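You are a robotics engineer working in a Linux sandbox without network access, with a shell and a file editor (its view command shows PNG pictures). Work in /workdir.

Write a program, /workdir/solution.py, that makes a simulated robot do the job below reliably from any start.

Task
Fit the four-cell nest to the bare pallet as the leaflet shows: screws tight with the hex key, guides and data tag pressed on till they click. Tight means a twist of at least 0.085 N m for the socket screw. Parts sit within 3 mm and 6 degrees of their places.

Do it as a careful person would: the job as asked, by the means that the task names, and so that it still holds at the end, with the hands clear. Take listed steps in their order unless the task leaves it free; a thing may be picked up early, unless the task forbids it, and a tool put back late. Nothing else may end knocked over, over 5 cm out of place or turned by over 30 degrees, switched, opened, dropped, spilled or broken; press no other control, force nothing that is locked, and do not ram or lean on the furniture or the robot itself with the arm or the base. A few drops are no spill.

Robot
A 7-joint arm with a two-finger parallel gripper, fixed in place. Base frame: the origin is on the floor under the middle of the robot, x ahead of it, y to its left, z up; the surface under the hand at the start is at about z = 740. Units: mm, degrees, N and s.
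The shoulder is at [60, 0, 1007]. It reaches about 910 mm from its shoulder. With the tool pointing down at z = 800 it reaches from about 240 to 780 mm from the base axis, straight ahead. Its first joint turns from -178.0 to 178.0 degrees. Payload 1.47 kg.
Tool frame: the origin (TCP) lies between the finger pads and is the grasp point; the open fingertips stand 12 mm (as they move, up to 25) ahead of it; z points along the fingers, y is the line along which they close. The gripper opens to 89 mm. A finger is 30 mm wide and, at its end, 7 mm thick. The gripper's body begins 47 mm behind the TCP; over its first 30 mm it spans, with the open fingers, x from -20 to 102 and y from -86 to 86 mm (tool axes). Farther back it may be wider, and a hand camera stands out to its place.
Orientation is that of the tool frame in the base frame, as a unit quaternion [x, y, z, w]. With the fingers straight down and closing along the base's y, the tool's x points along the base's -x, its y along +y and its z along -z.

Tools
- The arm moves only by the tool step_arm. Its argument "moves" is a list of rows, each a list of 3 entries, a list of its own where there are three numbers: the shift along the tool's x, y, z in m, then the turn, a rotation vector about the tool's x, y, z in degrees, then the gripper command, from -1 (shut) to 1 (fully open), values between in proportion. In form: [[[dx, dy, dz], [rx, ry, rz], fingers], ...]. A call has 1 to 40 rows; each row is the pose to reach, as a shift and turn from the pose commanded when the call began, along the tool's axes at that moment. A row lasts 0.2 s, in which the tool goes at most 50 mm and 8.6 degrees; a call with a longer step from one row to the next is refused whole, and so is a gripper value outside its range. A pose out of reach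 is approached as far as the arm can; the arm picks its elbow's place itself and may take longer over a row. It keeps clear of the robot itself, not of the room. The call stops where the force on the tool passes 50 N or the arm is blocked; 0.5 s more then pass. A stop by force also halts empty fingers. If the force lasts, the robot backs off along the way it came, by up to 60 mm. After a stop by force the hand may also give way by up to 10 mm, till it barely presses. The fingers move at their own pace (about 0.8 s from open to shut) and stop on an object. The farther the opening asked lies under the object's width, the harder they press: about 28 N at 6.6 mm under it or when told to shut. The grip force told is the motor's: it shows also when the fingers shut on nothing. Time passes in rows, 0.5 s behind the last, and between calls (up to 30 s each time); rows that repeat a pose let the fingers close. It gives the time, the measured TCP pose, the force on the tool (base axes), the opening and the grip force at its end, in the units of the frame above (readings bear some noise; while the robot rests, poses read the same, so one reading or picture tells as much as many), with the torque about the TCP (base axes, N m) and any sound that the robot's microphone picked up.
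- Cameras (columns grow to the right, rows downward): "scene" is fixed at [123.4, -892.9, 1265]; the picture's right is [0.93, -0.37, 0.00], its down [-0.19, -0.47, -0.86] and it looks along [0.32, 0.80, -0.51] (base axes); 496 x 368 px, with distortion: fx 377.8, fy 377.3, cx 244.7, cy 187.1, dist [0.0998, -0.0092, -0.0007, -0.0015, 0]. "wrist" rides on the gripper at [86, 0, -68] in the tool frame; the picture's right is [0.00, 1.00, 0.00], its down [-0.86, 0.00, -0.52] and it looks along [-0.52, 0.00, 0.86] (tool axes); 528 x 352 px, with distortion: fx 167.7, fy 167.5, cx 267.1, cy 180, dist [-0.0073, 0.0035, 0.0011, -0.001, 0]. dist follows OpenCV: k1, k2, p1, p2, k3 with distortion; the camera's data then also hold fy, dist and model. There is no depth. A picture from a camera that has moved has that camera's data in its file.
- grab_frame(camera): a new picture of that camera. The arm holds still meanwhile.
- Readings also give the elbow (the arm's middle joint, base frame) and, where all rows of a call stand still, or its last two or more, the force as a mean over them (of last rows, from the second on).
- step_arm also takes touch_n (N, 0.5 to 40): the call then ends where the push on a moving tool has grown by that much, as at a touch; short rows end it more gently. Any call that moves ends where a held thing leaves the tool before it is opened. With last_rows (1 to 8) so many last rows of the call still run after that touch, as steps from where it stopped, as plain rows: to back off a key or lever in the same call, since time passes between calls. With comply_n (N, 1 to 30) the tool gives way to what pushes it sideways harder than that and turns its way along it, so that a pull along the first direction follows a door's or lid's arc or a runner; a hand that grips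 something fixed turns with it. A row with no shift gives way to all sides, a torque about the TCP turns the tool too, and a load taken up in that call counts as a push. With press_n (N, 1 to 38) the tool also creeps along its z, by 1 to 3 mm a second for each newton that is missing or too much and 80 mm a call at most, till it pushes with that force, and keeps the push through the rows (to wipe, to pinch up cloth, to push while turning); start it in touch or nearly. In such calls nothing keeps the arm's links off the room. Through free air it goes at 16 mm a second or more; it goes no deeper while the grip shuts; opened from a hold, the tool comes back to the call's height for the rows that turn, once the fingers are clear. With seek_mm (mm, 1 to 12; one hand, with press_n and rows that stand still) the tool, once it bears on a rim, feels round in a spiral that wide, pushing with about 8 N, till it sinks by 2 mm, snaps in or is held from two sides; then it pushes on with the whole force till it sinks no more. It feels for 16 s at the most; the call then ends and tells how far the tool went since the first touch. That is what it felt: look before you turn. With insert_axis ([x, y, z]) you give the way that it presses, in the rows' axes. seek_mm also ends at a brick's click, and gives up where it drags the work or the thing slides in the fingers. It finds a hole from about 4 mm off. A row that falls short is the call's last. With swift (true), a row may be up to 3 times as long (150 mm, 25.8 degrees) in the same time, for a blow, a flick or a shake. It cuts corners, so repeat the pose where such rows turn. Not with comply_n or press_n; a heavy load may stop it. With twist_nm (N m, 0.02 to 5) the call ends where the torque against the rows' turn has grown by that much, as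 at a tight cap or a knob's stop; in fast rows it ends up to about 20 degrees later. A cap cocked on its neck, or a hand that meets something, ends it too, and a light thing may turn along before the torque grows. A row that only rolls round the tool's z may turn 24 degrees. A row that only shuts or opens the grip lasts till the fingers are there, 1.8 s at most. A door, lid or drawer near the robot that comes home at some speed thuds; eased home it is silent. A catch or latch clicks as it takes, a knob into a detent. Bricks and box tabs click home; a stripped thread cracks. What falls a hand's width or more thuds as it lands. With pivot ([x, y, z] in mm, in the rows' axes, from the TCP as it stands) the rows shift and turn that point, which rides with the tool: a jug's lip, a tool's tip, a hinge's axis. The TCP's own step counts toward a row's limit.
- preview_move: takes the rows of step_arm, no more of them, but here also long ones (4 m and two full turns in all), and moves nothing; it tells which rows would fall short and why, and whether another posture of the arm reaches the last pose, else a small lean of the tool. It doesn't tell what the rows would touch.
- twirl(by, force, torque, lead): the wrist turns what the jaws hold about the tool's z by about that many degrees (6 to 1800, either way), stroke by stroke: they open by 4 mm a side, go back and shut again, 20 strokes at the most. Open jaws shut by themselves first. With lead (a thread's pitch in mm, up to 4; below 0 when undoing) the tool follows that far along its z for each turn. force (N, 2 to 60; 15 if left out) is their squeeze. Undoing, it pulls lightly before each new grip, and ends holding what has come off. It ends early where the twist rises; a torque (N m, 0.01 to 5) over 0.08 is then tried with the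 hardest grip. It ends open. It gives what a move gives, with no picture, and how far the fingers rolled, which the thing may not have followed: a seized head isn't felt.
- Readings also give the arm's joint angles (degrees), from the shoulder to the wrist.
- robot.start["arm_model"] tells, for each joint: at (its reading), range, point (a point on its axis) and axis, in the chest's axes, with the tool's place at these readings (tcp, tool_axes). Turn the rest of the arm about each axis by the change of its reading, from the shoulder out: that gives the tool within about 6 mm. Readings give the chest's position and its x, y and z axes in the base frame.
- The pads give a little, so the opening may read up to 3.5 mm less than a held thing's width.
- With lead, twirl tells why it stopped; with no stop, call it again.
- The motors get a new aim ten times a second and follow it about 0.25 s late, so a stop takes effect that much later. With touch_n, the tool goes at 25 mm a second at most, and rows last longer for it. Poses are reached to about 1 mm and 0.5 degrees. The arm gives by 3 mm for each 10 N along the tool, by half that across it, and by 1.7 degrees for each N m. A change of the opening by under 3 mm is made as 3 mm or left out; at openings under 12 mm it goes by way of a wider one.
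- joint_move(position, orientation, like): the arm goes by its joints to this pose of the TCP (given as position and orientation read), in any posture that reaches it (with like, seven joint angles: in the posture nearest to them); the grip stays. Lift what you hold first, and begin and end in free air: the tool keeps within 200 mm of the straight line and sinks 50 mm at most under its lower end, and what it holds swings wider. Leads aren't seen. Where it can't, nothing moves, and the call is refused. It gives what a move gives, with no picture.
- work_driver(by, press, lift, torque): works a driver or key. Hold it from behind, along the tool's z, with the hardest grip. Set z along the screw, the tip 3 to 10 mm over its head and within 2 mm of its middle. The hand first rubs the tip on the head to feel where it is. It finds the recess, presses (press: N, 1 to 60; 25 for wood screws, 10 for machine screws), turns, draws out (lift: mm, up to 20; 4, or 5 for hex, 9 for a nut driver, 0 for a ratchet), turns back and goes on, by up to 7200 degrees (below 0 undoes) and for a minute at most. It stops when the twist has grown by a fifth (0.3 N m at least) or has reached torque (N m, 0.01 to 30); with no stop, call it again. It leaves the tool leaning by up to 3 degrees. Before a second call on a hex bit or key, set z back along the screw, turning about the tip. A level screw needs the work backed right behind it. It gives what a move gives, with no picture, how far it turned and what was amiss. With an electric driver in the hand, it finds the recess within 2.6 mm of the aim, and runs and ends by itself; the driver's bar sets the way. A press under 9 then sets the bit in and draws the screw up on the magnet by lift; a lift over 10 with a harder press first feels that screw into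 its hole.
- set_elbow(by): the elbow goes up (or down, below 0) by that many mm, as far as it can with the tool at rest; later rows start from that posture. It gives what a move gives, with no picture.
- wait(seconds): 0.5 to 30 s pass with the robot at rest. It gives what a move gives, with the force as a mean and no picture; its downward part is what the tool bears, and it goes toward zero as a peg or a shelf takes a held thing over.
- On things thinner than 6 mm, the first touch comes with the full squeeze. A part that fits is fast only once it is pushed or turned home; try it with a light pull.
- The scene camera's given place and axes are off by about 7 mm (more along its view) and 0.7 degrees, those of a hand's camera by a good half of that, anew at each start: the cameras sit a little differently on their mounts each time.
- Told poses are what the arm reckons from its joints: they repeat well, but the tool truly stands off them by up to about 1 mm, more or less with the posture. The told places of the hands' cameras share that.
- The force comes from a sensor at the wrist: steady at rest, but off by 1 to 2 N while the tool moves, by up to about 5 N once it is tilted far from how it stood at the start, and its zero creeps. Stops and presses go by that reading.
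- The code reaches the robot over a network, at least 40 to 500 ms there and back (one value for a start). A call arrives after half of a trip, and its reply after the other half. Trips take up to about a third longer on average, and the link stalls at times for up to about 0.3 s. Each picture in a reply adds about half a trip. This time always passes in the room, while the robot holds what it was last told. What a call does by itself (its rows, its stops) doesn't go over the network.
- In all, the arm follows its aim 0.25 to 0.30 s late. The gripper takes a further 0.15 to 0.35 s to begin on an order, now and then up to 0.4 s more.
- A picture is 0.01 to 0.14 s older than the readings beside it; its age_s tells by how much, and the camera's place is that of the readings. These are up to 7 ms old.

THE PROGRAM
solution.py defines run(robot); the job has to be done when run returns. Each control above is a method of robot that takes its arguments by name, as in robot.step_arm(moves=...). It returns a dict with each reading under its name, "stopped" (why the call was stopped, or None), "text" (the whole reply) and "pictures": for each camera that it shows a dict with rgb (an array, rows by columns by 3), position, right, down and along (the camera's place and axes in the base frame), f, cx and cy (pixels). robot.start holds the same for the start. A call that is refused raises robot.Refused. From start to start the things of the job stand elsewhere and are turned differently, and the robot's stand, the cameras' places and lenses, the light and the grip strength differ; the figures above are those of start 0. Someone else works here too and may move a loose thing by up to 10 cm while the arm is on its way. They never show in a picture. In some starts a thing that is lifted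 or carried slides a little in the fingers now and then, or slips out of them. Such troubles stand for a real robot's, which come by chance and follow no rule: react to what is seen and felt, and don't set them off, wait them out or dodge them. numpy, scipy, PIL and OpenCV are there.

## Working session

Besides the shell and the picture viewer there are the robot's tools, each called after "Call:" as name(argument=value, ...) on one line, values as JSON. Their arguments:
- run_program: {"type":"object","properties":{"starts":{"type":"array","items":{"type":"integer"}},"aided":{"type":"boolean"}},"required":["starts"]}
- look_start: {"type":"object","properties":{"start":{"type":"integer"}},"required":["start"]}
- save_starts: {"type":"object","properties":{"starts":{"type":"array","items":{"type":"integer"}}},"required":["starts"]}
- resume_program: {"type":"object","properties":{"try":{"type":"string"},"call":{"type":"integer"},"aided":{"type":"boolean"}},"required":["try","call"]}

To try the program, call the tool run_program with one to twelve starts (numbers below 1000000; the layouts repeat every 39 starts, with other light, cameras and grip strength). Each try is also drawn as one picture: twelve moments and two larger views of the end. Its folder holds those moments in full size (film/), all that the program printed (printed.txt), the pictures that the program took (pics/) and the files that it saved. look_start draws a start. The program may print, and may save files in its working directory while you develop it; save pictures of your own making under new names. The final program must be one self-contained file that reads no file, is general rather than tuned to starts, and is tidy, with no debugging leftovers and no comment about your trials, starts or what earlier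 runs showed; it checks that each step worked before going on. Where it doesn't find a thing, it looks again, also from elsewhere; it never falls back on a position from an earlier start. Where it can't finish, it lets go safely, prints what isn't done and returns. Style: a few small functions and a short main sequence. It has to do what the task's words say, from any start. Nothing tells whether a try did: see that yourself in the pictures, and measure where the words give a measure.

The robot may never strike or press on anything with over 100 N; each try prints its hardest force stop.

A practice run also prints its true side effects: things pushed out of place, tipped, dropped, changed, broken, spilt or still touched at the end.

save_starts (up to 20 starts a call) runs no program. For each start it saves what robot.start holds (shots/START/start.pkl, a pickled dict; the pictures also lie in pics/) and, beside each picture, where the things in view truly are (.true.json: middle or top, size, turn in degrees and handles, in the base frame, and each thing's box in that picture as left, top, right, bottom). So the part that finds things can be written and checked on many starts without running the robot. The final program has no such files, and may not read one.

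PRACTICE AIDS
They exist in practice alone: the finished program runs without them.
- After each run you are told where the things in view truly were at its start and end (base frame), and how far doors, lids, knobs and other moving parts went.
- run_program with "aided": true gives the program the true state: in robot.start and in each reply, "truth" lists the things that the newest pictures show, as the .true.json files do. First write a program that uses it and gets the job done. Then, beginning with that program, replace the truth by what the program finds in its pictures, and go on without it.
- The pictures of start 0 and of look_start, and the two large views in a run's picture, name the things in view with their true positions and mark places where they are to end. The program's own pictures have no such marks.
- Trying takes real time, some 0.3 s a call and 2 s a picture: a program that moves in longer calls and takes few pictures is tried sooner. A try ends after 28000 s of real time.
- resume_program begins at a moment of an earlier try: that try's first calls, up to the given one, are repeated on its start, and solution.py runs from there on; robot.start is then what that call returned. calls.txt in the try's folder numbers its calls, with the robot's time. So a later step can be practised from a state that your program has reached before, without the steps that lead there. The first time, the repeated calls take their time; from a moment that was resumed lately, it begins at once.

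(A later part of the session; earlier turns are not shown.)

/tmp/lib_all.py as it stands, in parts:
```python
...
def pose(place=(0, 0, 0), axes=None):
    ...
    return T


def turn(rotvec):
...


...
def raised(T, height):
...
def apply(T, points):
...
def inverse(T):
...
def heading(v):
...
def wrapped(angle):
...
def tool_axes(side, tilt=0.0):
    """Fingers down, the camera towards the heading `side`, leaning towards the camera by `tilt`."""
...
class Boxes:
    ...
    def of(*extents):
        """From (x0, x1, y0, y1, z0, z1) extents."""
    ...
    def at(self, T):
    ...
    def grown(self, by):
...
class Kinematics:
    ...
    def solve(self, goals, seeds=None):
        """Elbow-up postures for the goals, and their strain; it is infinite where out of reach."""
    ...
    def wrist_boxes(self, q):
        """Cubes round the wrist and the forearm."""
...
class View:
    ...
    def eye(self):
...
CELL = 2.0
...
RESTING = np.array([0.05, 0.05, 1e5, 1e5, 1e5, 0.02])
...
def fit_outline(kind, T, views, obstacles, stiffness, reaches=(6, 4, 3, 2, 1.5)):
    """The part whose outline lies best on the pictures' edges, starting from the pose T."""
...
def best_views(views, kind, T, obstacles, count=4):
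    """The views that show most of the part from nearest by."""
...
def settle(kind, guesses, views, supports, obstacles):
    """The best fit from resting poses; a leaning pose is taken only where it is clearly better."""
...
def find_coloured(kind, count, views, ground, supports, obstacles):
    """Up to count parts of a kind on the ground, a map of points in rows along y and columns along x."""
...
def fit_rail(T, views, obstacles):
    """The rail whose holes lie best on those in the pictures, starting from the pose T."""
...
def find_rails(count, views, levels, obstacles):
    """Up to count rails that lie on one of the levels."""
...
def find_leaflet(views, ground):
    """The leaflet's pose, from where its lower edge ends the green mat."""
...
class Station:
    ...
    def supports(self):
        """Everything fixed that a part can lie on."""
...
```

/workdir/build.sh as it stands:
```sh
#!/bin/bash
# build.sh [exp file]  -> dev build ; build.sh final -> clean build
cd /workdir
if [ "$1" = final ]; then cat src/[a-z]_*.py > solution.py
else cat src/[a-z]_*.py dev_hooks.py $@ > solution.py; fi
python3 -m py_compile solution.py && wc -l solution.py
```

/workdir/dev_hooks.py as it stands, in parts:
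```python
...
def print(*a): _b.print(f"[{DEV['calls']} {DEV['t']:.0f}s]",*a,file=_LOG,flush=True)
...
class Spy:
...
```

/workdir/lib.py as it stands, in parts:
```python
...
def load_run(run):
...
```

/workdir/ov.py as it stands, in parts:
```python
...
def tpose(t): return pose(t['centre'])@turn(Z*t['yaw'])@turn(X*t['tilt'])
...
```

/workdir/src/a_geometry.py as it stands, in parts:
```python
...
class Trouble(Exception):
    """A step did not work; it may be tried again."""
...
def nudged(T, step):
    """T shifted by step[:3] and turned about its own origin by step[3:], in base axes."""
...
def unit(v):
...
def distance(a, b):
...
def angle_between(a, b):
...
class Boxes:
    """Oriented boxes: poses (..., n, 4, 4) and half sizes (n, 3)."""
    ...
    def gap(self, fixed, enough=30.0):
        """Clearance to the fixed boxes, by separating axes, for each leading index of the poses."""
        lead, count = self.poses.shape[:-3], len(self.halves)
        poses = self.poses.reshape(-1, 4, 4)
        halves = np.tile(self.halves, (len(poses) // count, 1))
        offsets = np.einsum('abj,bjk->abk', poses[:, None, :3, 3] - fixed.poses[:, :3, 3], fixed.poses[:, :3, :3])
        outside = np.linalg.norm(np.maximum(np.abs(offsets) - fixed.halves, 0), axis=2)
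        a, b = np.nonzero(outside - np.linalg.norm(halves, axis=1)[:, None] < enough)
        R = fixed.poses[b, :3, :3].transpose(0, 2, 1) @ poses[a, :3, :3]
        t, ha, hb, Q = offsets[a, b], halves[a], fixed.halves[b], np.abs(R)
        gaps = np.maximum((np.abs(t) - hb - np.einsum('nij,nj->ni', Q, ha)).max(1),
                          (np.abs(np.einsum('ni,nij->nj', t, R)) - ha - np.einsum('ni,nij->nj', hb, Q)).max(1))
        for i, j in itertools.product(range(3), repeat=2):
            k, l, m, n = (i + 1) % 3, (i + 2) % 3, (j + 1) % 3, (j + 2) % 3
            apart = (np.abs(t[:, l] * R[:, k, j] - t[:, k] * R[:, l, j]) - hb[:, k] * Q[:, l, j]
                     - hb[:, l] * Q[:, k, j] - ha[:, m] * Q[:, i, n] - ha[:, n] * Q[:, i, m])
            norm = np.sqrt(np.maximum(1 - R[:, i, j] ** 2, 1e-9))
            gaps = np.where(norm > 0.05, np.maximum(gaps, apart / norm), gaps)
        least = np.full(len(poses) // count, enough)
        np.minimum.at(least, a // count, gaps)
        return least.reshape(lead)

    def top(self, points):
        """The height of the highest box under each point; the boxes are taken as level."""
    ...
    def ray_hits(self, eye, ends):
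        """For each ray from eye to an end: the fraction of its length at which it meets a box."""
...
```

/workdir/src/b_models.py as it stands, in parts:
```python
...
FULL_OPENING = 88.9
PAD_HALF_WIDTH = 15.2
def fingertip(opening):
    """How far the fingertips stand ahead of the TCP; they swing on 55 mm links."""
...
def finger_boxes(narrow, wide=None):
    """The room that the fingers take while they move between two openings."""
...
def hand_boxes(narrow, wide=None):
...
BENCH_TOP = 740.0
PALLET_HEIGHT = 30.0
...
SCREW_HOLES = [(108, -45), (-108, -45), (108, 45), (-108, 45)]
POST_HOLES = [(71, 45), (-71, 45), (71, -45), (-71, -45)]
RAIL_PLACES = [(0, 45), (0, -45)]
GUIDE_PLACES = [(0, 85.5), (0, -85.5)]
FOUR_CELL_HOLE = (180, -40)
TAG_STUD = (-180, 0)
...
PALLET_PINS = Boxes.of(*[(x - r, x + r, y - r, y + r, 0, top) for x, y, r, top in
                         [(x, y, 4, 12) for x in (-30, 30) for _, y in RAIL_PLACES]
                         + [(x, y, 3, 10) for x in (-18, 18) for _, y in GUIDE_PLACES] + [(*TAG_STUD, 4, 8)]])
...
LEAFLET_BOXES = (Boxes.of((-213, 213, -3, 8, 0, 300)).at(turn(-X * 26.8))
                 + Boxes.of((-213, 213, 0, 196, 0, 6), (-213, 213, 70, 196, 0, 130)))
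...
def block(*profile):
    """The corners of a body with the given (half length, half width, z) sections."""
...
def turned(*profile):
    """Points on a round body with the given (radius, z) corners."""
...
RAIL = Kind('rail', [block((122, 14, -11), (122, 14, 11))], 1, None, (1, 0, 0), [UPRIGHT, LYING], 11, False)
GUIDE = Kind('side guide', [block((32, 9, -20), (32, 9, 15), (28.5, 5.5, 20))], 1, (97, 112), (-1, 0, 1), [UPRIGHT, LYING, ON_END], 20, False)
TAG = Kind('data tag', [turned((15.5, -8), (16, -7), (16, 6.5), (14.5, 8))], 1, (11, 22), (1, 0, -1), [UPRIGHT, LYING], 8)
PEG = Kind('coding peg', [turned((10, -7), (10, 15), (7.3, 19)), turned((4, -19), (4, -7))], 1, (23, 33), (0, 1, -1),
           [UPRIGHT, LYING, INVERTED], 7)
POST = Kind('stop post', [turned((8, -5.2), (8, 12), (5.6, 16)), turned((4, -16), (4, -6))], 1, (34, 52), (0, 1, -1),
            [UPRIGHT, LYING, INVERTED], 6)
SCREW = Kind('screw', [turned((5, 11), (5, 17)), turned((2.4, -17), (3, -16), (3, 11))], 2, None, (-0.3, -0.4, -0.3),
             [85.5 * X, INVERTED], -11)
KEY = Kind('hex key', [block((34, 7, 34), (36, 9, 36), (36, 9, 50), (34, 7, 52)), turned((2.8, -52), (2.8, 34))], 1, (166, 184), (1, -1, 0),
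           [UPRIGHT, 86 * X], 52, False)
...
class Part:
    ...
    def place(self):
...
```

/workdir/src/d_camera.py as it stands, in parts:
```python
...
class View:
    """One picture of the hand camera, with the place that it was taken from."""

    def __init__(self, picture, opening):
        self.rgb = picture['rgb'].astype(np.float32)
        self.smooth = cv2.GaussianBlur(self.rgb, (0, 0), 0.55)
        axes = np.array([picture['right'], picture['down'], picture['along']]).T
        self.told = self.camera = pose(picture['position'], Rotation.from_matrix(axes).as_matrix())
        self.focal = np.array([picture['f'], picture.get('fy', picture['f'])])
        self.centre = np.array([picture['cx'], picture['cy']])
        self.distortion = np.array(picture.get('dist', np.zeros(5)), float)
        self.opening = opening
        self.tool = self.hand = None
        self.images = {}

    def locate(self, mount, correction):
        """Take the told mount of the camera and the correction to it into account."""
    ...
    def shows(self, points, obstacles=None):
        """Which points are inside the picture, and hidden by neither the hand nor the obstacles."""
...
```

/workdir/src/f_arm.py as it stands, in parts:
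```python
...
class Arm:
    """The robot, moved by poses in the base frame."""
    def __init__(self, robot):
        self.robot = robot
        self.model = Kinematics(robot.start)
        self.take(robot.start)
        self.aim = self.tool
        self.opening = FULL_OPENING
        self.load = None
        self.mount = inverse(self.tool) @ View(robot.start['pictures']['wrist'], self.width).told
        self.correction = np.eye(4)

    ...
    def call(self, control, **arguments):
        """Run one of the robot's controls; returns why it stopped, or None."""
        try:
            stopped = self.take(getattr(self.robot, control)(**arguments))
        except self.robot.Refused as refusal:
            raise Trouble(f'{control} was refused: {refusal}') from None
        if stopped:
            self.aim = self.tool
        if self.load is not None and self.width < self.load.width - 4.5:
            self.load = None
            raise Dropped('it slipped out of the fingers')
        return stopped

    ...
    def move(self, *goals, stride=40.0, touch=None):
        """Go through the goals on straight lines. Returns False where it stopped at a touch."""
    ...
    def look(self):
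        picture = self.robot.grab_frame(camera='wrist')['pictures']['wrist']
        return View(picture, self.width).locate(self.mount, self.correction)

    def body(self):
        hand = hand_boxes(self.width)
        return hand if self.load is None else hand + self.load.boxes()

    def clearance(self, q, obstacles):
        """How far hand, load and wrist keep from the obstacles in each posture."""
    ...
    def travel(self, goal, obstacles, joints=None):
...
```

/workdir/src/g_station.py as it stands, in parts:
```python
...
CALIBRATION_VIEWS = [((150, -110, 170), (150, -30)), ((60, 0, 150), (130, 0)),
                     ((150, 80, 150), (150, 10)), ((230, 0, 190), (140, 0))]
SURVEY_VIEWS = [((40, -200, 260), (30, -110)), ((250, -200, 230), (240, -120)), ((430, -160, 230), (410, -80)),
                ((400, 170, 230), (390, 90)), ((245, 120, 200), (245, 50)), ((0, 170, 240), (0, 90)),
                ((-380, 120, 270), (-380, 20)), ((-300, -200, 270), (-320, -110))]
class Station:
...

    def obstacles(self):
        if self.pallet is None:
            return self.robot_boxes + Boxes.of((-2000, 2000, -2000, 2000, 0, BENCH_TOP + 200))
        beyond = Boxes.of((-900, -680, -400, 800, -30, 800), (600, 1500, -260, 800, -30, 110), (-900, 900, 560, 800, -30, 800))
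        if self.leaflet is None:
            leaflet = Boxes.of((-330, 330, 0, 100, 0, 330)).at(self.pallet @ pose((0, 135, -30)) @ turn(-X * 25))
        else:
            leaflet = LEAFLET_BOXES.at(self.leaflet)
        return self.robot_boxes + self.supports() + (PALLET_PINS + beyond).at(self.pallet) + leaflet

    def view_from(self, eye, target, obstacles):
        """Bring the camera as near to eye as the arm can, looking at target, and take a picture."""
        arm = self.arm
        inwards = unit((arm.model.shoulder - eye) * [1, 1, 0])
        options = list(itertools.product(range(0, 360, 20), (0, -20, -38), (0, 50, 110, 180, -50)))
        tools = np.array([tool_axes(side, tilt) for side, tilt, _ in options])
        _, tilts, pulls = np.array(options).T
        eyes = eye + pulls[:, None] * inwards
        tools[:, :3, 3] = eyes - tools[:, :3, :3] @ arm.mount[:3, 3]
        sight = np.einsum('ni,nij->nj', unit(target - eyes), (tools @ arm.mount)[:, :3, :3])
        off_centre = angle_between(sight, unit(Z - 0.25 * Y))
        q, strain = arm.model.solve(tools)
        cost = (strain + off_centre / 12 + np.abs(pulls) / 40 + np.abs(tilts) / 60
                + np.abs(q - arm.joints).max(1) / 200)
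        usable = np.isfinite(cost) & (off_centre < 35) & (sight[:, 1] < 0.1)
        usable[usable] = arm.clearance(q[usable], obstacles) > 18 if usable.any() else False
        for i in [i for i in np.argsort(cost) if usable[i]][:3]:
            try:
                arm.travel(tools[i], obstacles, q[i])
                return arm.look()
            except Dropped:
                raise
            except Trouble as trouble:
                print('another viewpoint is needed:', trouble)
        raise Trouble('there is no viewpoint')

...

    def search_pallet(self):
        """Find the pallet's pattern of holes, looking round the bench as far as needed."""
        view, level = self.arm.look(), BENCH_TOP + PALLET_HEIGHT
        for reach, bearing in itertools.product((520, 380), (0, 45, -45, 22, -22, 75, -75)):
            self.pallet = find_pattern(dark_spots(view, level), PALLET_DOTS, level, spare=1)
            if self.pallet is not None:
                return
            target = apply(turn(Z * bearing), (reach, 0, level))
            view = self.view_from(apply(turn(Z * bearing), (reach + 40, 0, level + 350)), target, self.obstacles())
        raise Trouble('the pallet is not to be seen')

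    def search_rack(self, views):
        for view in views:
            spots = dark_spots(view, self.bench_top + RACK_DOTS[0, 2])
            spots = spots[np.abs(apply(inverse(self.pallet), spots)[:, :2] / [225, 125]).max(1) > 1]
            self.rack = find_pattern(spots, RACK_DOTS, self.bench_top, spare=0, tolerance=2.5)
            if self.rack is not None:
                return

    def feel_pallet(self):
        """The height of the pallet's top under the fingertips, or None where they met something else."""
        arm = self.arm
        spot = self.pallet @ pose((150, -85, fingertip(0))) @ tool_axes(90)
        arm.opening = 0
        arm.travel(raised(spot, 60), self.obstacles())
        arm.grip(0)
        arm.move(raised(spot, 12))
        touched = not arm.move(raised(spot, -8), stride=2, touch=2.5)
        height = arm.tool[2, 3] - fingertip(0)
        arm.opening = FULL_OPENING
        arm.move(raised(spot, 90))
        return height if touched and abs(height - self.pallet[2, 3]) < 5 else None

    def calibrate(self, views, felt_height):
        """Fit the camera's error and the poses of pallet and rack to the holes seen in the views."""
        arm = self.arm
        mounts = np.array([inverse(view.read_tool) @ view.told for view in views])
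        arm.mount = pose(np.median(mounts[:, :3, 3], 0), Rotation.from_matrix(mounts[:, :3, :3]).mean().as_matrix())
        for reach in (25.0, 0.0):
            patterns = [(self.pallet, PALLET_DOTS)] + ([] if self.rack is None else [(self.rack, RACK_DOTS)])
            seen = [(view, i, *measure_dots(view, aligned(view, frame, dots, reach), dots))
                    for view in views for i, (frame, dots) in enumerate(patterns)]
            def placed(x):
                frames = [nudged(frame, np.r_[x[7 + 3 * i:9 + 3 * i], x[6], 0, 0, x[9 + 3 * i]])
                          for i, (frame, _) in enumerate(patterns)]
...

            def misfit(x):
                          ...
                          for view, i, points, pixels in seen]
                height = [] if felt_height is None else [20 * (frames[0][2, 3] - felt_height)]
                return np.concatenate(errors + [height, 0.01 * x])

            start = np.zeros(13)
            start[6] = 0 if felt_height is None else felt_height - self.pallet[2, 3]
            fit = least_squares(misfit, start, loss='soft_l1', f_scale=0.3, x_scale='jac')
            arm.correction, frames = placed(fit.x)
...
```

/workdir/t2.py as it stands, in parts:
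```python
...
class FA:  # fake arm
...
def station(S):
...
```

```bash
cd /workdir; python3 - <<'EOF'
s=open('src/b_models.py').read()
s=s.replace("turned((8, -5.2), (8, 12), (5.6, 16))","turned((7.3, -5.5), (8, -4.5), (8, 11.3), (5.7, 16))").replace("(32, 9, 15), (28.5, 5.5, 20)","(32, 9, 16), (28.3, 5.3, 20)")
s=s.replace("block((34, 7, 34), (36, 9, 36), (36, 9, 50), (34, 7, 52))","block((32, 5, 34), (36, 9, 39), (36, 9, 47), (32, 5, 52))")
open('src/b_models.py','w').write(s)
EOF
cat > src/h_planning.py <<'EOF'
# ---------------------------------------------------------------- planning grasps

LEANS = np.arange(-180, 180, 7.5)
APPROACH = 45.0


class Holds:
    """The ways to pinch a part across one width: tool poses in its frame, by lean and by place on the pads."""

    def __init__(self, width, axes, middle, patch, across, depths, least=0.4, extra=0.0):
        self.width = width
        spots = [(s * x, 0, fingertip(width) - depth) for x in across for s in (-1, 1)[x == 0:] for depth in depths]
        self.poses = np.array([[pose(middle) @ axes @ tool_axes(0, lean) @ pose(np.negative(spot)) for spot in spots]
                               for lean in LEANS])
        contact = apply(pose(middle) @ axes, [(x, 0, z) for x in np.linspace(-1, 1, 9) * patch[0]
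                                              for z in np.linspace(-1, 1, 9) * patch[1]])
        on_pad = np.einsum('aoij,nj->aoni', inverse(self.poses)[..., :3, :], np.c_[contact, np.ones(len(contact))])
        depth = fingertip(width) - on_pad[..., 2]
        inset = np.minimum(PAD_HALF_WIDTH - np.abs(on_pad[..., 0]), np.minimum(depth, 36 - depth))
        cover = np.clip(inset / 2.5, 0, 1).mean(-1)
        cover /= cover.max()
        self.costs = np.where(cover >= least, extra + 2.5 * (1 - cover) + np.abs(spots)[:, 0] / 40, np.inf)


ACROSS, LENGTHWISE, ENDWISE = np.eye(4), turn(Z * 90), turn(X * 90)
HOLDS = {
    RAIL: [Holds(28, ACROSS, (x, 0, 0), (20, 11), (0,), (2, 7, 12), 0.5, abs(x) / 25) for x in (0, -25, 25, -50, 50)],
    GUIDE: [Holds(18, ACROSS, (0, 0, -2), (22, 18), (0, 12), (-6, 0, 6, 12), 0.3),
            Holds(64, LENGTHWISE, (0, 0, -2), (9, 18), (0, 6, 11, 16), (-4, 0, 3, 6, 9, 13), 0.25),
            Holds(40, ENDWISE, (0, 0, 0), (22, 5), (0, 12), (2, 6, 12), 0.3, 0.5)],
    TAG: [Holds(32, ACROSS, (0, 0, 0), (0, 7), (0, 6, 9, 11), (3, 4.5, 6, 10, 14)),
          Holds(16, ENDWISE, (0, 0, 0), (10, 10), (0,), (3, 8, 13), 0.3, 0.5)],
    PEG: [Holds(20, ACROSS, (0, 0, 4), (0, 11), (0, 5, 8, 11), (0, 3, 5, 8, 12))],
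    POST: [Holds(16, ACROSS, (0, 0, 3), (0, 8), (0, 5, 8, 10, 12), (0, 3, 4.5, 6, 9, 12))],
    SCREW: [Holds(10, ACROSS, (0, 0, 14), (0, 3), (0, 7, 10, 11, 12, 13), (2, 2.6, 3.2, 3.8, 4.4, 6))],
    KEY: [Holds(18, ACROSS, (0, 0, 43), (20, 6), (0,), (4, 8, 14)),
          Holds(72, LENGTHWISE, (0, 0, 43), (6, 6), (0, 6, 10), (3, 5, 8, 12), 0.4, 0.5)]}


@dataclass
class Plan:
    cost: float
    width: float
    opening: float
    pick: np.ndarray        # tool poses
    put: np.ndarray
    goal: np.ndarray        # the part's pose at the end
    joints: tuple           # postures for pick and put


@dataclass
class Scene:
    """What a plan has to keep clear of."""
    supports: Boxes
    others: Boxes

    def penalty(self, hand, tools):
        """Zero where the hand has room at the tool poses and above them; infinite where it has none."""
        cost = np.full(len(tools), np.inf)
        free = hand.at(tools).gap(self.supports.grown([1.3, 1.3, 0]), 1.0) > 0.3
        if free.any():
            way = np.array([raised(tools[free], height) for height in (0, 12, 26, APPROACH)])
            gap = np.minimum(hand.at(way).gap(self.others, 6.0).min(0),
                             hand.at(raised(tools[free], 6)).gap(self.supports, 6.0))
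            cost[free] = np.where(gap > 1.2, ((6 - gap) / 3.5) ** 2, np.inf)
        return cost


def alike(kind, T):
    """The poses in which the part looks as it does in T."""
    if not kind.is_round:
        return np.array([T, T @ turn(Z * 180)])
    level = np.degrees(np.arctan2(-T[2, 0], T[2, 1])) if abs(T[2, 2]) < 0.99 else 0
    return np.array([T @ turn(Z * (level + spin)) for spin in range(0, 360, 15)])


def postures(model, frames, holds, scene):
    """For each frame and lean: the arm's posture, and a cost that is infinite where there is none."""
    tools = frames[:, None] @ holds.poses[:, holds.costs.min(0).argmin()]
    tilt = np.degrees(np.arctan2(-tools[..., 2, 0], -tools[..., 2, 2]))
    roll = np.abs(np.degrees(np.arcsin(tools[..., 2, 1].clip(-1, 1))))
    usable = (tilt > -72) & (tilt < 54) & (roll < 28)
    joints, cost = np.zeros((*tilt.shape, 7)), np.full(tilt.shape, np.inf)
    if usable.any():
        joints[usable], strain = model.solve(tools[usable])
        clear = model.wrist_boxes(joints[usable]).gap(scene.supports + scene.others) > 5
        cost[usable] = np.where(clear, strain, np.inf) + (tilt[usable] / 55) ** 2 + roll[usable] / 8
    return joints, cost


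def plan_move(model, part, goals, scene, limit=np.inf):
    """The best way to take the part and put it in one of the goal poses with one grasp, or None."""
    best = None
    starts = alike(part.kind, part.pose)
    for holds in HOLDS[part.kind]:
        pick_joints, pick_cost = postures(model, starts, holds, scene)
        if not np.isfinite(pick_cost).any():
            continue
        put_joints, put_cost = postures(model, goals, holds, scene)
        bounds = holds.costs + (pick_cost.min(0) + put_cost.min(0))[:, None]
        openings = [min(holds.width + extra, FULL_OPENING) for extra in (15, 7)]
        hands = [hand_boxes(holds.width, opening) for opening in openings]
        for lean, spot in zip(*np.unravel_index(np.argsort(bounds, None), bounds.shape)):
            if bounds[lean, spot] >= limit:
                break
            hold = holds.poses[lean, spot]
            i, k = np.flatnonzero(np.isfinite(pick_cost[:, lean])), np.flatnonzero(np.isfinite(put_cost[:, lean]))
            picks = scene.penalty(hands[1], starts[i] @ hold) + 0.7
            if not np.isfinite(picks).any():
                continue
            picks = np.array([scene.penalty(hands[0], starts[i] @ hold), picks])
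            puts = scene.penalty(hands[1], goals[k] @ hold) + put_cost[k, lean]
            swing = np.abs(pick_joints[i, None, lean] - put_joints[k, lean]).max(-1) / 400
            total = holds.costs[lean, spot] + (picks.min(0) + pick_cost[i, lean])[:, None] + puts + swing
            a, b = np.unravel_index(total.argmin(), total.shape)
            if total[a, b] < limit:
                limit = total[a, b] - 0.1
                best = Plan(total[a, b], holds.width, openings[picks[:, a].argmin()], starts[i[a]] @ hold,
                            goals[k[b]] @ hold, goals[k[b]], (pick_joints[i[a], lean], put_joints[k[b], lean]))
    return best


EOF
cat > t4.py <<'EOF'
from ov import *
# yaw convention of truth for lying screws
for run in ('runs/009_start0','runs/009_start4'):
    S,V=load_run(run); V=V[S['first']:]; st=station(S); ob=st.supports()
    for t in S['truth']:
        if t['name']=='socket screw':
            W=best_views(V,SCREW,tpose(t),ob); p=settle(SCREW,[pose(t['centre'])@turn(Z*y)@turn(X*85.5) for y in range(0,360,30)],W,ob,ob)
            print(t['yaw'],t['tilt'],round(heading(p.pose[:3,2])),round(wrapped(heading(p.pose[:3,2])-t['yaw'])))
S,V=load_run('runs/008_start9'); print([t for t in S['truth'] if t['name']=='stop post'][:4])
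import collections
n=collections.Counter()
for s in range(39):
    T={}
    for c in ('scene','wrist'):
        for t in json.load(open(f'shots/{s}/pics/000_{c}.true.json'))['things']: T[(t['name'],tuple(t['centre']))]=t
    n[sum(t['name'] in('nest rail','side guide','stop post','coding peg','data tag','socket screw') for t in T.values())]+=1
print(n)
EOF
python3 t4.py | cut -c1-600
```

```text
1.0 85 109 108
-168.0 85 12 180
-126.0 85 -18 108
171.0 85 -81 108
-138.0 85 -30 108
59.0 96 103 44
43.0 85 -138 179
-67.0 85 -175 -108
[{'name': 'stop post', 'centre': [639.0, 337.0, 756.0], 'size': [16.0, 16.0, 32.0], 'yaw': -91.0, 'tilt': 0, 'foot_top_z': [740.0, 772.0]}, {'name': 'stop post', 'centre': [661.0, -10.0, 748.0], 'size': [16.0, 16.0, 32.0], 'yaw': 44.0, 'tilt': 90, 'foot_top_z': [738.0, 757.0]}, {'name': 'stop post', 'centre': [420.0, 90.0, 756.0], 'size': [16.0, 16.0, 32.0], 'yaw': 127.0, 'tilt': 0, 'foot_top_z': [740.0, 772.0]}, {'name': 'stop post', 'centre': [743.0, 150.0, 756.0], 'size': [16.0, 16.0, 32.0], 'yaw': 114.0, 'tilt': 0, 'foot_top_z': [740.0, 772.0]}]
Counter({14: 33, 13: 3, 11: 2, 12: 1})
```

```bash
cd /workdir; python3 - <<'EOF'
s=open('src/g_station.py').read()
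a=s.index("    def view_from("); b=s.index("    def search_pallet(")
s=s[:a]+'''    def ground(self, x0, x1, y0, y1):
        """A map of points on the bench and on what is fixed to it, between limits in the pallet's frame."""
        x, y = np.meshgrid(np.arange(x0, x1, CELL), np.arange(y0, y1, CELL))
        points = apply(self.pallet, np.stack([x, y, 0 * x], -1))
        points[..., 2] = np.maximum(self.supports().top(points), self.bench_top)
        return points

    def view_from(self, eyes, eye_costs, target, obstacles):
        """Bring the camera to the best of the eyes that the arm can get to, and take a picture of the target."""
        arm = self.arm
        turns = list(itertools.product(range(0, 360, 20), (0, -20, -38)))
        tools = np.tile([tool_axes(side, tilt) for side, tilt in turns], (len(eyes), 1, 1))
        cost = (eye_costs[:, None] + np.abs(turns)[:, 1] / 60).ravel()
        eyes = np.repeat(eyes, len(turns), 0)
        tools[:, :3, 3] = eyes - tools[:, :3, :3] @ arm.mount[:3, 3]
        sight = np.einsum('ni,nij->nj', unit(target - eyes), (tools @ arm.mount)[:, :3, :3])
        off_centre = angle_between(sight, unit(Z - 0.3 * Y))
        usable = (off_centre < 30) & (sight[:, 1] < 0.08) & np.isfinite(cost)
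        usable[usable] = arm.body().at(tools[usable]).gap(obstacles) > 18
        tools, cost = tools[usable], (cost + off_centre / 15)[usable]
        if len(tools):
            q, strain = arm.model.solve(tools)
            cost += np.where(arm.clearance(q, obstacles) > 15, strain, np.inf) + np.abs(q - arm.joints).max(1) / 200
        for i in [i for i in np.argsort(cost) if np.isfinite(cost[i])][:3]:
            try:
                arm.travel(tools[i], obstacles, q[i])
                return arm.look()
            except Dropped:
                raise
            except Trouble as trouble:
                print('another viewpoint is needed:', trouble)
        raise Trouble('there is no viewpoint')

    def view_near(self, eye, target, obstacles):
        pulls = np.array([0, 50, 110, 180, -50])
        inwards = unit((self.arm.model.shoulder - eye) * [1, 1, 0])
        return self.view_from(eye + pulls[:, None] * inwards, np.abs(pulls) / 40, target, obstacles)

    def views_from(self, viewpoints, obstacles):
        """Pictures from those of the viewpoints, given in the pallet's frame, that the arm can get to."""
        views = []
        for eye, target in viewpoints:
            try:
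                views.append(self.view_near(apply(self.pallet, eye), apply(self.pallet, (*target, -20)), obstacles))
            except Trouble as trouble:
                print('a viewpoint is left out:', trouble)
        return views

    def close_views(self, target, obstacles, blockers, count=2):
        """Pictures of the target from near by and from different sides."""
        ways = np.array([apply(turn(Z * side) @ turn(Y * slant), Z) for side in range(0, 360, 30) for slant in (15, 32, 48)])
        ranges = np.repeat([140, 175, 220, 280], len(ways))
        ways = np.tile(ways, (4, 1))
        eyes = target + ways * ranges[:, None]
        around = target + 8 * np.array([X, -X, Y, -Y]) + 4 * Z
        cost = ranges / 60 + np.array([4 * np.mean(blockers.ray_hits(eye, around) < 0.93) for eye in eyes])
        cost += np.abs(angle_between(ways, Z) - 32) / 30
        views = []
        for _ in range(count):
            views.append(self.view_from(eyes, cost, target, obstacles))
            cost = cost + np.maximum(0, 55 - angle_between(ways, unit(views[-1].eye - target))) / 8
        return views

'''+s[b:]
s=s.replace("view = self.view_from(apply(turn(Z * bearing), (reach + 40","view = self.view_near(apply(turn(Z * bearing), (reach + 40")
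s=s.replace('''        arm.move(raised(spot, 12))
        touched = not arm.move(raised(spot, -8), stride=2, touch=2.5)''','''        arm.move(raised(spot, 12))
        touched = not arm.move(raised(spot, -8), stride=1.5, touch=2.0)''')
s=s.replace("spot = self.pallet @ pose((150, -85, fingertip(0))) @ tool_axes(90)","spot = self.pallet @ pose((140, -70, fingertip(0))) @ tool_axes(90)")
s=s.replace('''        return height if touched and abs(height - self.pallet[2, 3]) < 5 else None''','''        if not touched or abs(height - self.pallet[2, 3]) > 6:
            raise Trouble('the top of the pallet is not where it was seen')
        self.pallet[2, 3] = height''').replace('''"""The height of the pallet's top under the fingertips, or None where they met something else."""''','''"""Measure the height of the pallet's top with the fingertips."""''')
s=s.replace("def calibrate(self, views, felt_height):","def calibrate(self, views):")
s=s.replace('''nudged(frame, np.r_[x[7 + 3 * i:9 + 3 * i], x[6], 0, 0, x[9 + 3 * i]])''','''nudged(frame, np.r_[x[6 + 3 * i:8 + 3 * i], 0, 0, 0, x[8 + 3 * i]])''')
s=s.replace('''                height = [] if felt_height is None else [20 * (frames[0][2, 3] - felt_height)]
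                return np.concatenate(errors + [height, 0.01 * x])

            start = np.zeros(13)
            start[6] = 0 if felt_height is None else felt_height - self.pallet[2, 3]
            fit = least_squares(misfit, start, loss''','''                return np.concatenate(errors + [0.01 * x])

            fit = least_squares(misfit, np.zeros(12), loss''')
open('src/g_station.py','w').write(s)
s=open('src/f_arm.py').read()
s=s.replace('''        return View(picture, self.width).locate(self.mount, self.correction)
''','''        return View(picture, self.width, self.tool).locate(self.mount, self.correction)
''').replace("View(robot.start['pictures']['wrist'], self.width).told","View(robot.start['pictures']['wrist'], self.width, self.tool).told")
s=s.replace('''        return hand if self.load is None else hand + self.load.boxes()''','''        return hand if self.load is None else hand + self.load.boxes()''')
s=s.replace("if self.load is not None and self.width < self.load.width - 4.5:","if self.load is not None and self.width < self.held_width - 3:")
s=s.replace("        self.load = None\n        self.mount","        self.load = None        # the held part, with its pose in the tool's frame\n        self.held_width = 0.0\n        self.mount")
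open('src/f_arm.py','w').write(s)
s=open('src/d_camera.py').read()
s=s.replace("def __init__(self, picture, opening):","def __init__(self, picture, opening, read_tool):").replace("        self.opening = opening\n","        self.opening, self.read_tool = opening, read_tool\n")
open('src/d_camera.py','w').write(s)
s=open('src/a_geometry.py').read()
s=s.replace('''        lead, count = self.poses.shape[:-3], len(self.halves)
''','''        lead, count = self.poses.shape[:-3], len(self.halves)
        if len(self.poses) > 150 and lead:
            return np.concatenate([Boxes(self.poses[i:i + 150], self.halves).gap(fixed, enough)
                                   for i in range(0, len(self.poses), 150)])
''')
open('src/a_geometry.py','w').write(s)
EOF
cat > src/i_stock.py <<'EOF'
# ---------------------------------------------------------------- keeping track of the parts

COUNTS = {RAIL: 2, KEY: 1, GUIDE: 2, TAG: 1, PEG: 1, POST: 4, SCREW: 4}
WHOLE_BENCH = (-620, 620, -260, 380)


class Stock(Station):
    """The station with the parts that lie about and those that are fitted."""

    def __init__(self, arm):
        super().__init__(arm)
        self.loose, self.fitted = [], []

    def supports(self):
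        return sum((part.boxes() for part in self.fitted if part.kind is RAIL), super().supports())

    def scene(self, without=None):
        parts = [part for part in self.loose + self.fitted if part is not without]
        boxes = [part.boxes() for part in parts if part.kind is not RAIL or part in self.loose]
        return Scene(self.supports(), sum(boxes, self.surroundings()))

    def obstacles(self, without=None):
        scene = self.scene(without)
        return scene.supports + scene.others

    def blockers(self, without=None):
        """What can hide a part from the camera."""
        boxes = [part.boxes().grown(0.5) for part in self.loose + self.fitted if part is not without]
        return sum(boxes, super().supports() + LEAFLET_BOXES.at(self.leaflet))

    def set_up(self):
        """Find the fixed things, calibrate the camera on them, and find the parts."""
        self.search_pallet()
        self.feel_pallet()
        unknown = self.supports() + self.surroundings() + Boxes.of((230, 600, -200, 200, -30, 85)).at(self.pallet)
        views = self.views_from(CALIBRATION_VIEWS, unknown)
        self.calibrate(views)
        views += self.views_from(SURVEY_VIEWS, unknown)
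        self.search_rack(views)
        self.calibrate(views)
        self.search_leaflet(views)
        self.search(views, WHOLE_BENCH)

    def missing(self, kind):
        return COUNTS[kind] - sum(part.kind is kind for part in self.loose + self.fitted)

    def find(self, kind, count, views, limits):
        blockers = self.blockers()
        if kind is RAIL:
            return find_rails(count, views, self.bench_top + np.array([0, 30, 42]), blockers)
        if kind is KEY:
            standing = self.rack @ pose((0, 0, 56)) @ turn(Z * 90)
            key = fit_outline(KEY, standing, best_views(views, KEY, standing, blockers), blockers, RESTING)
            if key.match > 0.4:
                return [key]
        return find_coloured(kind, count, views, self.ground(*limits), self.supports(), blockers)

    def search(self, views, limits):
        for kind in COUNTS:
            if self.missing(kind) > 0:
                self.loose += self.find(kind, self.missing(kind), views, limits)

    def limits_round(self, place, reach):
        x, y, _ = apply(inverse(self.pallet), place)
        return x - reach, x + reach, y - reach, y + reach

    def measure(self, part, views):
        """Bring the part's pose up to date; returns False where it is no longer there."""
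        blockers = self.blockers(part)
        if part.kind is RAIL:
            found = [fit_rail(part.pose, views, blockers)]
        else:
            ground = self.ground(*self.limits_round(part.place, part.kind.size / 2 + 20))
            found = [settle(part.kind, [part.pose], views, self.supports(), blockers)]
            found[0].match -= 0.03
            found += find_coloured(part.kind, 1, views, ground, self.supports(), blockers) if part.kind is not KEY else []
        best = max(found, key=lambda other: other.match)
        if best.match > 0.45:
            part.pose, part.match = best.pose, best.match
        return best.match > 0.45

    def inspect(self, part):
        """Look closely at a part and its neighbours; returns the views."""
        views = self.close_views(part.place, self.obstacles(), self.blockers(part))
        for other in sorted(self.loose, key=lambda other: distance(other.place, part.place)):
            in_view = sum(view.shows(other.place[None], self.blockers(other))[0] for view in views)
            near = distance(other.place, part.place) < 100 + other.kind.size / 2
            if (other is part or near and in_view == len(views)) and not self.measure(other, views):
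                self.loose.remove(other)
        self.search(views, self.limits_round(part.place, 220))
        return views


EOF
python3 - <<'EOF'
s=open('/workdir/src/g_station.py').read()
s=s.replace('''    def obstacles(self):
        if self.pallet is None:
            return self.robot_boxes + Boxes.of((-2000, 2000, -2000, 2000, 0, BENCH_TOP + 200))
''','''    def surroundings(self):
        """Everything else that is fixed, and the room that is not the robot's."""
''').replace("return self.robot_boxes + self.supports() + (PALLET_PINS","return self.robot_boxes + (PALLET_PINS")
s=s.replace("        view, level = self.arm.look(), BENCH_TOP + PALLET_HEIGHT\n","        view, level = self.arm.look(), BENCH_TOP + PALLET_HEIGHT\n        unknown = self.robot_boxes + Boxes.of((-2000, 2000, -2000, 2000, 0, BENCH_TOP + 200))\n").replace("level + 350)), target, self.obstacles())","level + 350)), target, unknown)")
s=s.replace("arm.travel(raised(spot, 60), self.obstacles())","arm.travel(raised(spot, 90), self.supports() + self.surroundings())")
s=s.replace('''            if self.rack is not None:
                return

''','''            if self.rack is not None:
                return
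        raise Trouble('the rack is not to be seen')

    def search_leaflet(self, views):
        ground = self.ground(-420, 420, 130, 420)
        ground[..., 2] = self.bench_top
        self.leaflet = find_leaflet(views, ground)
        if self.leaflet is None:
            raise Trouble('the leaflet is not to be seen')

''')
open('/workdir/src/g_station.py','w').write(s)
EOF
cat > exp_setup.py <<'EOF'
def run(robot):
    robot=Spy(robot); arm=Arm(robot); st=Stock(arm); t0=_time.time()
    st.set_up(); print('setup',st.pallet[:3,3],heading(st.pallet[:3,0]),[(p.kind.name[-5:],round(p.match,2)) for p in st.loose],_time.time()-t0)
    dump_state(st,robot,'state.pkl')
EOF
cat >> dev_hooks.py <<'EOF'
KINDS={k.name:k for k in COUNTS}
def dump_state(st,robot,name):
    arm=st.arm; P=lambda L:[(p.kind.name,p.pose,p.match) for p in L]
    pickle.dump(dict(pallet=st.pallet,rack=st.rack,leaflet=st.leaflet,mount=arm.mount,correction=arm.correction,first=0,loose=P(st.loose),fitted=P(st.fitted),calls=DEV['calls'],opening=arm.opening,truth=list(DEV['truth'].values()),start={k:v for k,v in robot.start.items() if k!='pictures'}),open(name,'wb'))
def restore(robot,path,cls):
    S=pickle.load(open(path,'rb')); now=robot.start
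    pic=dict(rgb=np.zeros((4,4,3)),right=X,down=Y,along=Z,position=X,f=1,cx=1,cy=1)
    robot.start={**S['start'],**{k:v for k,v in now.items() if k!='pictures'},'pictures':{'wrist':pic},'arm_model':S['start']['arm_model']}
    arm=Arm(robot); arm.mount=S['mount']; arm.correction=S['correction']; arm.opening=S['opening']; st=cls(arm)
    st.pallet,st.rack,st.leaflet=S['pallet'],S['rack'],S['leaflet']
    st.loose=[Part(KINDS[n],T,m) for n,T,m in S['loose']]; st.fitted=[Part(KINDS[n],T,m) for n,T,m in S['fitted']]
    DEV['calls']=S['calls']
    return st
TNAME={'rail':'nest rail','screw':'socket screw'}
def vs_truth(kind,T,tag=''):
    TT=[t for t in DEV.get('last_truth',[]) if t['name']==TNAME.get(kind.name,kind.name)]
    if not TT: return
    t=min(TT,key=lambda t:distance(t['centre'],T[:3,3]))
    print('   ',tag,kind.name,'true-est',t['centre']-T[:3,3],'tilt',t['tilt'],round(angle_between(T[:3,2],Z),1),'yaw',t['yaw'],round(heading(T[:3,0]),1))
EOF
./build.sh exp_setup.py
```

```text
1270 solution.py
```

Call:
run_program(starts=[0], aided=true)

```text
start 0: the program ran to its end; ended at 55 s after 31 calls; force stops 0; side effects: none; picture: runs/010_start0/film.png
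truly, at the start (base frame, mm): nest rail middle [519.0, 174.0, 751.0], turned 4.0 degrees; stop post middle [311.0, -234.0, 756.0], turned 119.0 degrees; stop post middle [311.0, -291.0, 756.0], turned -89.0 degrees; nest rail middle [511.0, 317.0, 751.0], turned -4.0 degrees; stop post middle [657.0, -139.0, 756.0], turned 44.0 degrees; stop post middle [457.0, -456.0, 760.0], turned -85.0 degrees; coding peg middle [340.0, -381.0, 759.0], turned -109.0 degrees; side guide middle [317.0, 158.0, 749.0], turned -61.0 degrees; socket screw middle [729.0, -316.0, 744.0], turned 1.0 degrees; socket screw middle [492.0, -517.0, 748.0], turned -168.0 degrees; side guide middle [310.0, -96.0, 749.0], turned 179.0 degrees; socket screw middle [314.0, -510.0, 744.0], turned -126.0 degrees; socket screw middle [312.0, -329.0, 744.0], turned 171.0 degrees; data tag middle [321.0, 8.0, 748.0], turned 53.0 degrees; bare pallet middle [492.0, -95.0, 761.0], turned -90.0 degrees; leaflet middle [797.0, -40.0, 873.0], turned -93.0 degrees
truly, at the end (base frame, mm): nest rail middle [519.0, 174.0, 751.0], turned 4.0 degrees; stop post middle [311.0, -234.0, 756.0], turned 119.0 degrees; stop post middle [311.0, -291.0, 756.0], turned -89.0 degrees; nest rail middle [511.0, 317.0, 751.0], turned -4.0 degrees; stop post middle [657.0, -139.0, 756.0], turned 44.0 degrees; stop post middle [457.0, -456.0, 760.0], turned -85.0 degrees; coding peg middle [340.0, -381.0, 759.0], turned -109.0 degrees; side guide middle [317.0, 158.0, 749.0], turned -61.0 degrees; socket screw middle [729.0, -316.0, 744.0], turned 1.0 degrees; socket screw middle [492.0, -517.0, 748.0], turned -168.0 degrees; side guide middle [310.0, -96.0, 749.0], turned 179.0 degrees; socket screw middle [314.0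, -510.0, 744.0], turned -126.0 degrees; socket screw middle [312.0, -329.0, 744.0], turned 171.0 degrees; data tag middle [321.0, 8.0, 748.0], turned 53.0 degrees; bare pallet middle [492.0, -95.0, 761.0], turned -90.0 degrees
```

```bash
cd /workdir; cat runs/010_start0/log.txt | cut -c1-400; cat > t5.py <<'EOF'
import sys,os
from t2 import *
KINDS={k.name:k for k in COUNTS}
def stock(run):
    S,V=load_run(run); V=V[S['first']:]
    st=Stock(FA(S)); st.pallet=S['pallet']; st.rack=S['rack']
    if 'loose' not in S:
        st.search_leaflet(V); st.search(V,WHOLE_BENCH)
        S['leaflet']=st.leaflet; S['loose']=[(p.kind.name,p.pose,p.match) for p in st.loose]; pickle.dump(S,open(run+'/state.pkl','wb'))
    st.leaflet=S['leaflet']; st.loose=[Part(KINDS[n],T,m) for n,T,m in S['loose']]
    return S,V,st
STEPS=[(RAIL,p,0) for p in RAIL_PLACES]+[(SCREW,p,28) for p in SCREW_HOLES]+[(GUIDE,p,0) for p in GUIDE_PLACES]+[(POST,p,22) for p in POST_HOLES]+[(PEG,FOUR_CELL_HOLE,0),(TAG,TAG_STUD,0)]
def tl(T): return round(np.degrees(np.arctan2(-T[2,0],-T[2,2])))
if __name__=='__main__':
  for run in sys.argv[1:]:
    S,V,st=stock(run); print(run,len(st.loose)); out=[]
    for kind,(x,y),lv in STEPS:
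        G=st.pallet@pose((x,y,lv+kind.seat)); t0=time.time()
        P=[(plan_move(st.arm.model,p,alike(kind,G),st.scene(p)),p) for p in st.loose if p.kind is kind]
        if not P: out.append(f'{kind.name[-5:]} none'); continue
        pl,p=min(P,key=lambda c:np.inf if c[0] is None else c[0].cost)
        if pl is None:
            stg=np.array([st.pallet@pose((-165,-75,0))@turn(Z*a)@r for a in range(0,360,30) for r in kind.rests if abs(r[2,2]-p.pose[2,2])<.5])
            p2=plan_move(st.arm.model,p,stg,st.scene(p)) if len(stg) else None
            out.append(f"{kind.name[-5:]} !!NO uv{np.round(apply(inverse(st.pallet),p.place))} ax{heading((inverse(st.pallet)@p.pose)[:3,2]):.0f} stage {None if p2 is None else round(p2.cost,1)} {time.time()-t0:.0f}s")
        else: out.append(f"{kind.name[-5:]} {pl.cost:.1f} {tl(pl.pick)}/{tl(pl.put)}"+(f" {time.time()-t0:.0f}s" if time.time()-t0>3 else ''))
        st.loose.remove(p); st.fitted.append(Part(kind,G))
    print('   ',' | '.join(out))
EOF
python3 t5.py runs/010_start0 runs/009_start[1-7] runs/008_start9
```

```text
[5 11s]      step_arm {'touch_n': 2.0} [419.9, -232.2, 794.3] F [0.2, -0.2, 0.1] w 0.0 ['stopped in row 11: touch']
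[31 54s] setup [491.66 -94.77 769.94] -89.96503945664321 [('rail', np.float64(1.0)), ('rail', np.float64(1.0)), ('x key', np.float64(0.48)), ('guide', np.float64(0.82)), ('guide', np.float64(0.64)), ('a tag', np.float64(0.8)), ('g peg', np.float64(0.86)), (' post', np.float64(0.87)), (' post', np.float64(0.82)), (' post', np.float64(0.82)), (' post', np.float64(0.82)), ('screw', np.float64(0.92)),
runs/010_start0 15
    rail 1.2 -8/-7 | rail 1.2 7/7 | screw !!NO uv[221. 237. -26.] ax-161 stage None 1s | screw !!NO uv[ 235. -180.  -26.] ax9 stage None 1s | screw !!NO uv[ 415. -177.  -26.] ax72 stage None 0s | screw !!NO uv[422.   0. -22.] ax102 stage None 0s | guide 4.3 29/-60 | guide !!NO uv[-253. -174.  -21.] ax118 stage 1.6 0s |  post 0.7 0/0 6s |  post 0.7 0/0 4s |  post 0.7 0/0 |  post 0.9 0/0 | g peg 0.6 0/0 | a tag 0.9 15/15
runs/009_start1 14
    rail 1.3 -7/-7 | rail 1.3 -7/-7 | screw 3.5 -63/22 | screw 3.5 -63/22 | screw !!NO uv[372. 191. -26.] ax111 stage None 0s | screw !!NO uv[432.  45. -25.] ax-129 stage None 0s | guide 6.1 -68/22 | guide none |  post 0.7 0/0 5s |  post 0.7 0/0 4s |  post 0.9 0/0 |  post 2.1 -23/-22 | g peg 0.7 -8/-7 | a tag 0.7 0/0
runs/009_start2 15
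    rail 1.2 7/7 | rail 1.3 -8/-7 | screw !!NO uv[254.  86. -26.] ax-113 stage None 1s | screw !!NO uv[342. 146. -26.] ax-18 stage None 1s | screw !!NO uv[363.  89. -24.] ax71 stage None 1s | screw !!NO uv[460.  41. -26.] ax-98 stage None 0s | guide 4.8 -52/38 | guide !!NO uv[  62. -202.  -23.] ax98 stage 2.1 0s |  post 0.7 0/0 8s |  post 0.8 8/7 5s |  post 0.8 -7/-7 4s |  post 1.0 12/15 | g peg 1.0 15/15 | a tag 0.8 7/7
runs/009_start3 14
    rail 1.2 7/7 | rail 1.2 7/7 | screw !!NO uv[ 219. -194.  -26.] ax-121 stage None 1s | screw !!NO uv[337.  90. -24.] ax75 stage None 1s | screw !!NO uv[462.  97. -26.] ax140 stage None 1s | screw !!NO uv[ 306. -112.  -24.] ax-25 stage None 0s | guide !!NO uv[ -40. -178.  -21.] ax99 stage 2.6 0s | guide none |  post 0.7 0/0 7s |  post 0.7 0/0 7s |  post 0.7 0/0 5s |  post 0.8 0/0 | g peg 0.7 7/7 | a tag 1.0 15/15
runs/009_start4 14
    rail 1.3 -7/-7 | rail 2.9 -30/-30 | screw 2.9 -63/22 | screw !!NO uv[ 327. -171.  -26.] ax14 stage None 1s | screw !!NO uv[259. -98. -24.] ax149 stage None 1s | screw !!NO uv[359. -66. -22.] ax-94 stage None 0s | guide !!NO uv[-121. -165.  -20.] ax135 stage 1.7 0s | guide none |  post 0.7 0/0 10s |  post 0.8 0/0 7s |  post 0.7 0/0 4s |  post 0.7 0/0 | g peg 0.7 8/7 | a tag 0.6 0/0
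runs/009_start5 14
    rail 1.2 -8/-7 | rail 1.3 -7/-7 | screw 3.7 -63/22 | screw !!NO uv[301.  92. -24.] ax126 stage None 1s | screw !!NO uv[282. 227. -26.] ax-170 stage None 1s | screw !!NO uv[438.  24. -24.] ax51 stage None 0s | guide !!NO uv[-211. -172.  -20.] ax120 stage 1.3 0s | guide none |  post 0.7 0/0 4s |  post 0.9 0/0 |  post 0.9 15/15 |  post 1.0 15/15 | g peg 1.3 30/30 | a tag 1.6 30/30
runs/009_start6 14
    rail 1.2 -7/-7 | rail 1.4 -15/-15 | screw 2.7 18/-68 | screw !!NO uv[ 202. -196.  -26.] ax21 stage None 1s | screw !!NO uv[ 337. -212.  -26.] ax153 stage None 1s | screw !!NO uv[242. -10. -26.] ax55 stage None 0s | guide !!NO uv[ -78. -174.  -21.] ax-90 stage 1.0 0s | guide none |  post 0.7 0/0 8s |  post 0.7 -8/-7 7s |  post 0.7 0/0 4s |  post 0.7 0/0 | g peg 0.6 0/0 | a tag 0.6 0/0
runs/009_start7 15
    rail 1.2 -7/-7 | rail 1.2 8/7 | screw !!NO uv[ 312. -153.  -26.] ax108 stage None 1s | screw !!NO uv[474. -87. -26.] ax29 stage None 0s | screw !!NO uv[ 119. -162.  -26.] ax-106 stage None 0s | screw !!NO uv[424. 159. -26.] ax27 stage None 0s | guide 3.3 50/-38 | guide !!NO uv[  52. -165.  -21.] ax-91 stage 1.0 0s |  post 0.7 -7/-7 7s |  post 0.7 0/0 6s |  post 0.7 0/0 3s |  post 1.0 -15/-15 | g peg 0.6 0/0 | a tag 0.6 0/0
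runs/008_start9 15
    rail 1.2 -7/-7 | rail 3.2 -30/-30 | screw !!NO uv[ 276. -188.  -26.] ax115 stage None 2s | screw !!NO uv[279. 123. -26.] ax-93 stage None 1s | screw !!NO uv[ 326. -167.  -26.] ax-105 stage None 1s | screw !!NO uv[360. -56. -22.] ax-76 stage None 0s | guide 0.2 7/7 | guide 3.6 45/-45 |  post 0.7 0/0 8s |  post 0.7 -8/-7 5s |  post 1.7 -2/0 5s |  post !!NO uv[479. -81. -22.] ax180 stage None 0s | g peg 1.2 23/22 | a tag 0.6 0/0
```

```bash
cd /workdir; cat > t6.py <<'EOF'
from t5 import *
S,V,st=stock('runs/010_start0')
for p in RAIL_PLACES: st.fitted.append(Part(RAIL,st.pallet@pose((*p,11))))
p=[p for p in st.loose if p.kind is SCREW][1]; sc=st.scene(p); H=HOLDS[SCREW][0]
G=alike(SCREW,st.pallet@pose((108,-45,17))); starts=alike(SCREW,p.pose)
print(apply(p.pose,SCREW.points)[:,2].min()-st.bench_top, apply(p.pose,(0,0,14))[2]-st.bench_top)
a,ca=postures(st.arm.model,starts,H,sc); b,cb=postures(st.arm.model,G,H,sc)
for l in range(len(LEANS)):
    if np.isfinite(ca[:,l].min()+cb[:,l].min()):
        i=ca[:,l].argmin(); T=starts[i]@H.poses[l]; ok=np.isfinite(H.costs[l]); hand=hand_boxes(10,17)
        g=hand.at(T[ok]).gap(sc.supports); gf=finger_boxes(10,17).at(T[ok]).gap(sc.supports); go=hand.at(T[ok]).gap(sc.others)
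        print(LEANS[l],tl(T[0]),ca[i,l].round(1),cb[:,l].min().round(1),ok.sum(),g.max().round(1),gf.max().round(1),go.max().round(1))
EOF
python3 t6.py
```

```text
-0.00024387595522057381 5.344326751081894
-67.5 18 0.1 1.5 66 2.6 2.6 15.7
-60.0 25 0.2 1.2 65 2.0 2.0 11.3
-52.5 33 0.4 0.9 65 1.8 1.8 5.6
-45.0 40 0.5 0.7 65 1.8 1.8 -0.2
-37.5 48 0.8 0.5 65 1.9 1.9 -6.0
22.5 -63 2.6 0.2 66 2.4 2.4 -14.2
30.0 -55 1.7 0.3 66 2.3 2.3 -11.2
37.5 -48 1.5 0.5 65 1.9 1.9 -6.0
45.0 -40 1.3 0.7 65 1.8 1.8 -0.2
52.5 -33 1.1 0.9 65 1.8 1.8 5.6
```

```bash
cd /workdir; cat > t6.py <<'EOF'
from t5 import *
S,V,st=stock('runs/010_start0')
for p in RAIL_PLACES: st.fitted.append(Part(RAIL,st.pallet@pose((*p,11))))
for p in [p for p in st.loose if p.kind is SCREW]:
  sc=st.scene(p); H=HOLDS[SCREW][0]; print(apply(inverse(st.pallet),p.place))
  G=alike(SCREW,st.pallet@pose((108,-45,17))); starts=alike(SCREW,p.pose)
  a,ca=postures(st.arm.model,starts,H,sc); b,cb=postures(st.arm.model,G,H,sc)
  for l in range(len(LEANS)):
    if np.isfinite(ca[:,l].min()+cb[:,l].min()) and LEANS[l]<0:
        i=ca[:,l].argmin(); k=cb[:,l].argmin(); T=starts[i]@H.poses[l]; ok=np.isfinite(H.costs[l]); hand=hand_boxes(10,17)
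        g=hand.at(T[ok]).gap(sc.supports); go=hand.at(T[ok]).gap(sc.others)
        print('  ',LEANS[l],tl(T[0]),g.max().round(1),go.max().round(1),sc.penalty(hand,T[ok]).min(),sc.penalty(hand,G[k]@H.poses[l][ok]).min(),hand.at(G[k]@H.poses[l][ok]).gap(sc.supports).max().round(1))
EOF
python3 t6.py
```

```text
[221.49 237.09 -25.75]
   -67.5 18 2.6 -13.9 inf 0.0 6.1
   -60.0 25 2.0 -17.1 inf 0.0 6.0
   -52.5 33 1.8 -17.1 inf 0.0 5.9
   -45.0 40 1.8 -24.1 inf 0.0 5.9
   -37.5 48 1.9 -29.8 inf 0.0 6.0
[ 234.55 -179.71  -25.75]
   -67.5 18 2.6 15.7 0.0 0.0 6.1
   -60.0 25 2.0 11.3 0.0 0.0 6.0
   -52.5 33 1.8 5.6 0.010347805195230693 0.0 5.9
   -45.0 40 1.8 -0.2 inf 0.0 5.9
   -37.5 48 1.9 -6.0 inf 0.0 6.0
[ 414.89 -177.33  -25.75]
   -67.5 18 2.6 30.0 0.0 0.0 6.1
   -60.0 26 2.0 30.0 0.0 0.0 6.0
   -52.5 33 1.8 30.0 0.0 0.0 5.9
   -45.0 40 -2.1 -7.3 inf 0.0 5.9
[422.07   0.16 -21.75]
   -67.5 18 -6.8 -17.4 inf 0.0 6.1
   -60.0 25 -10.4 -19.6 inf 0.0 6.0
```

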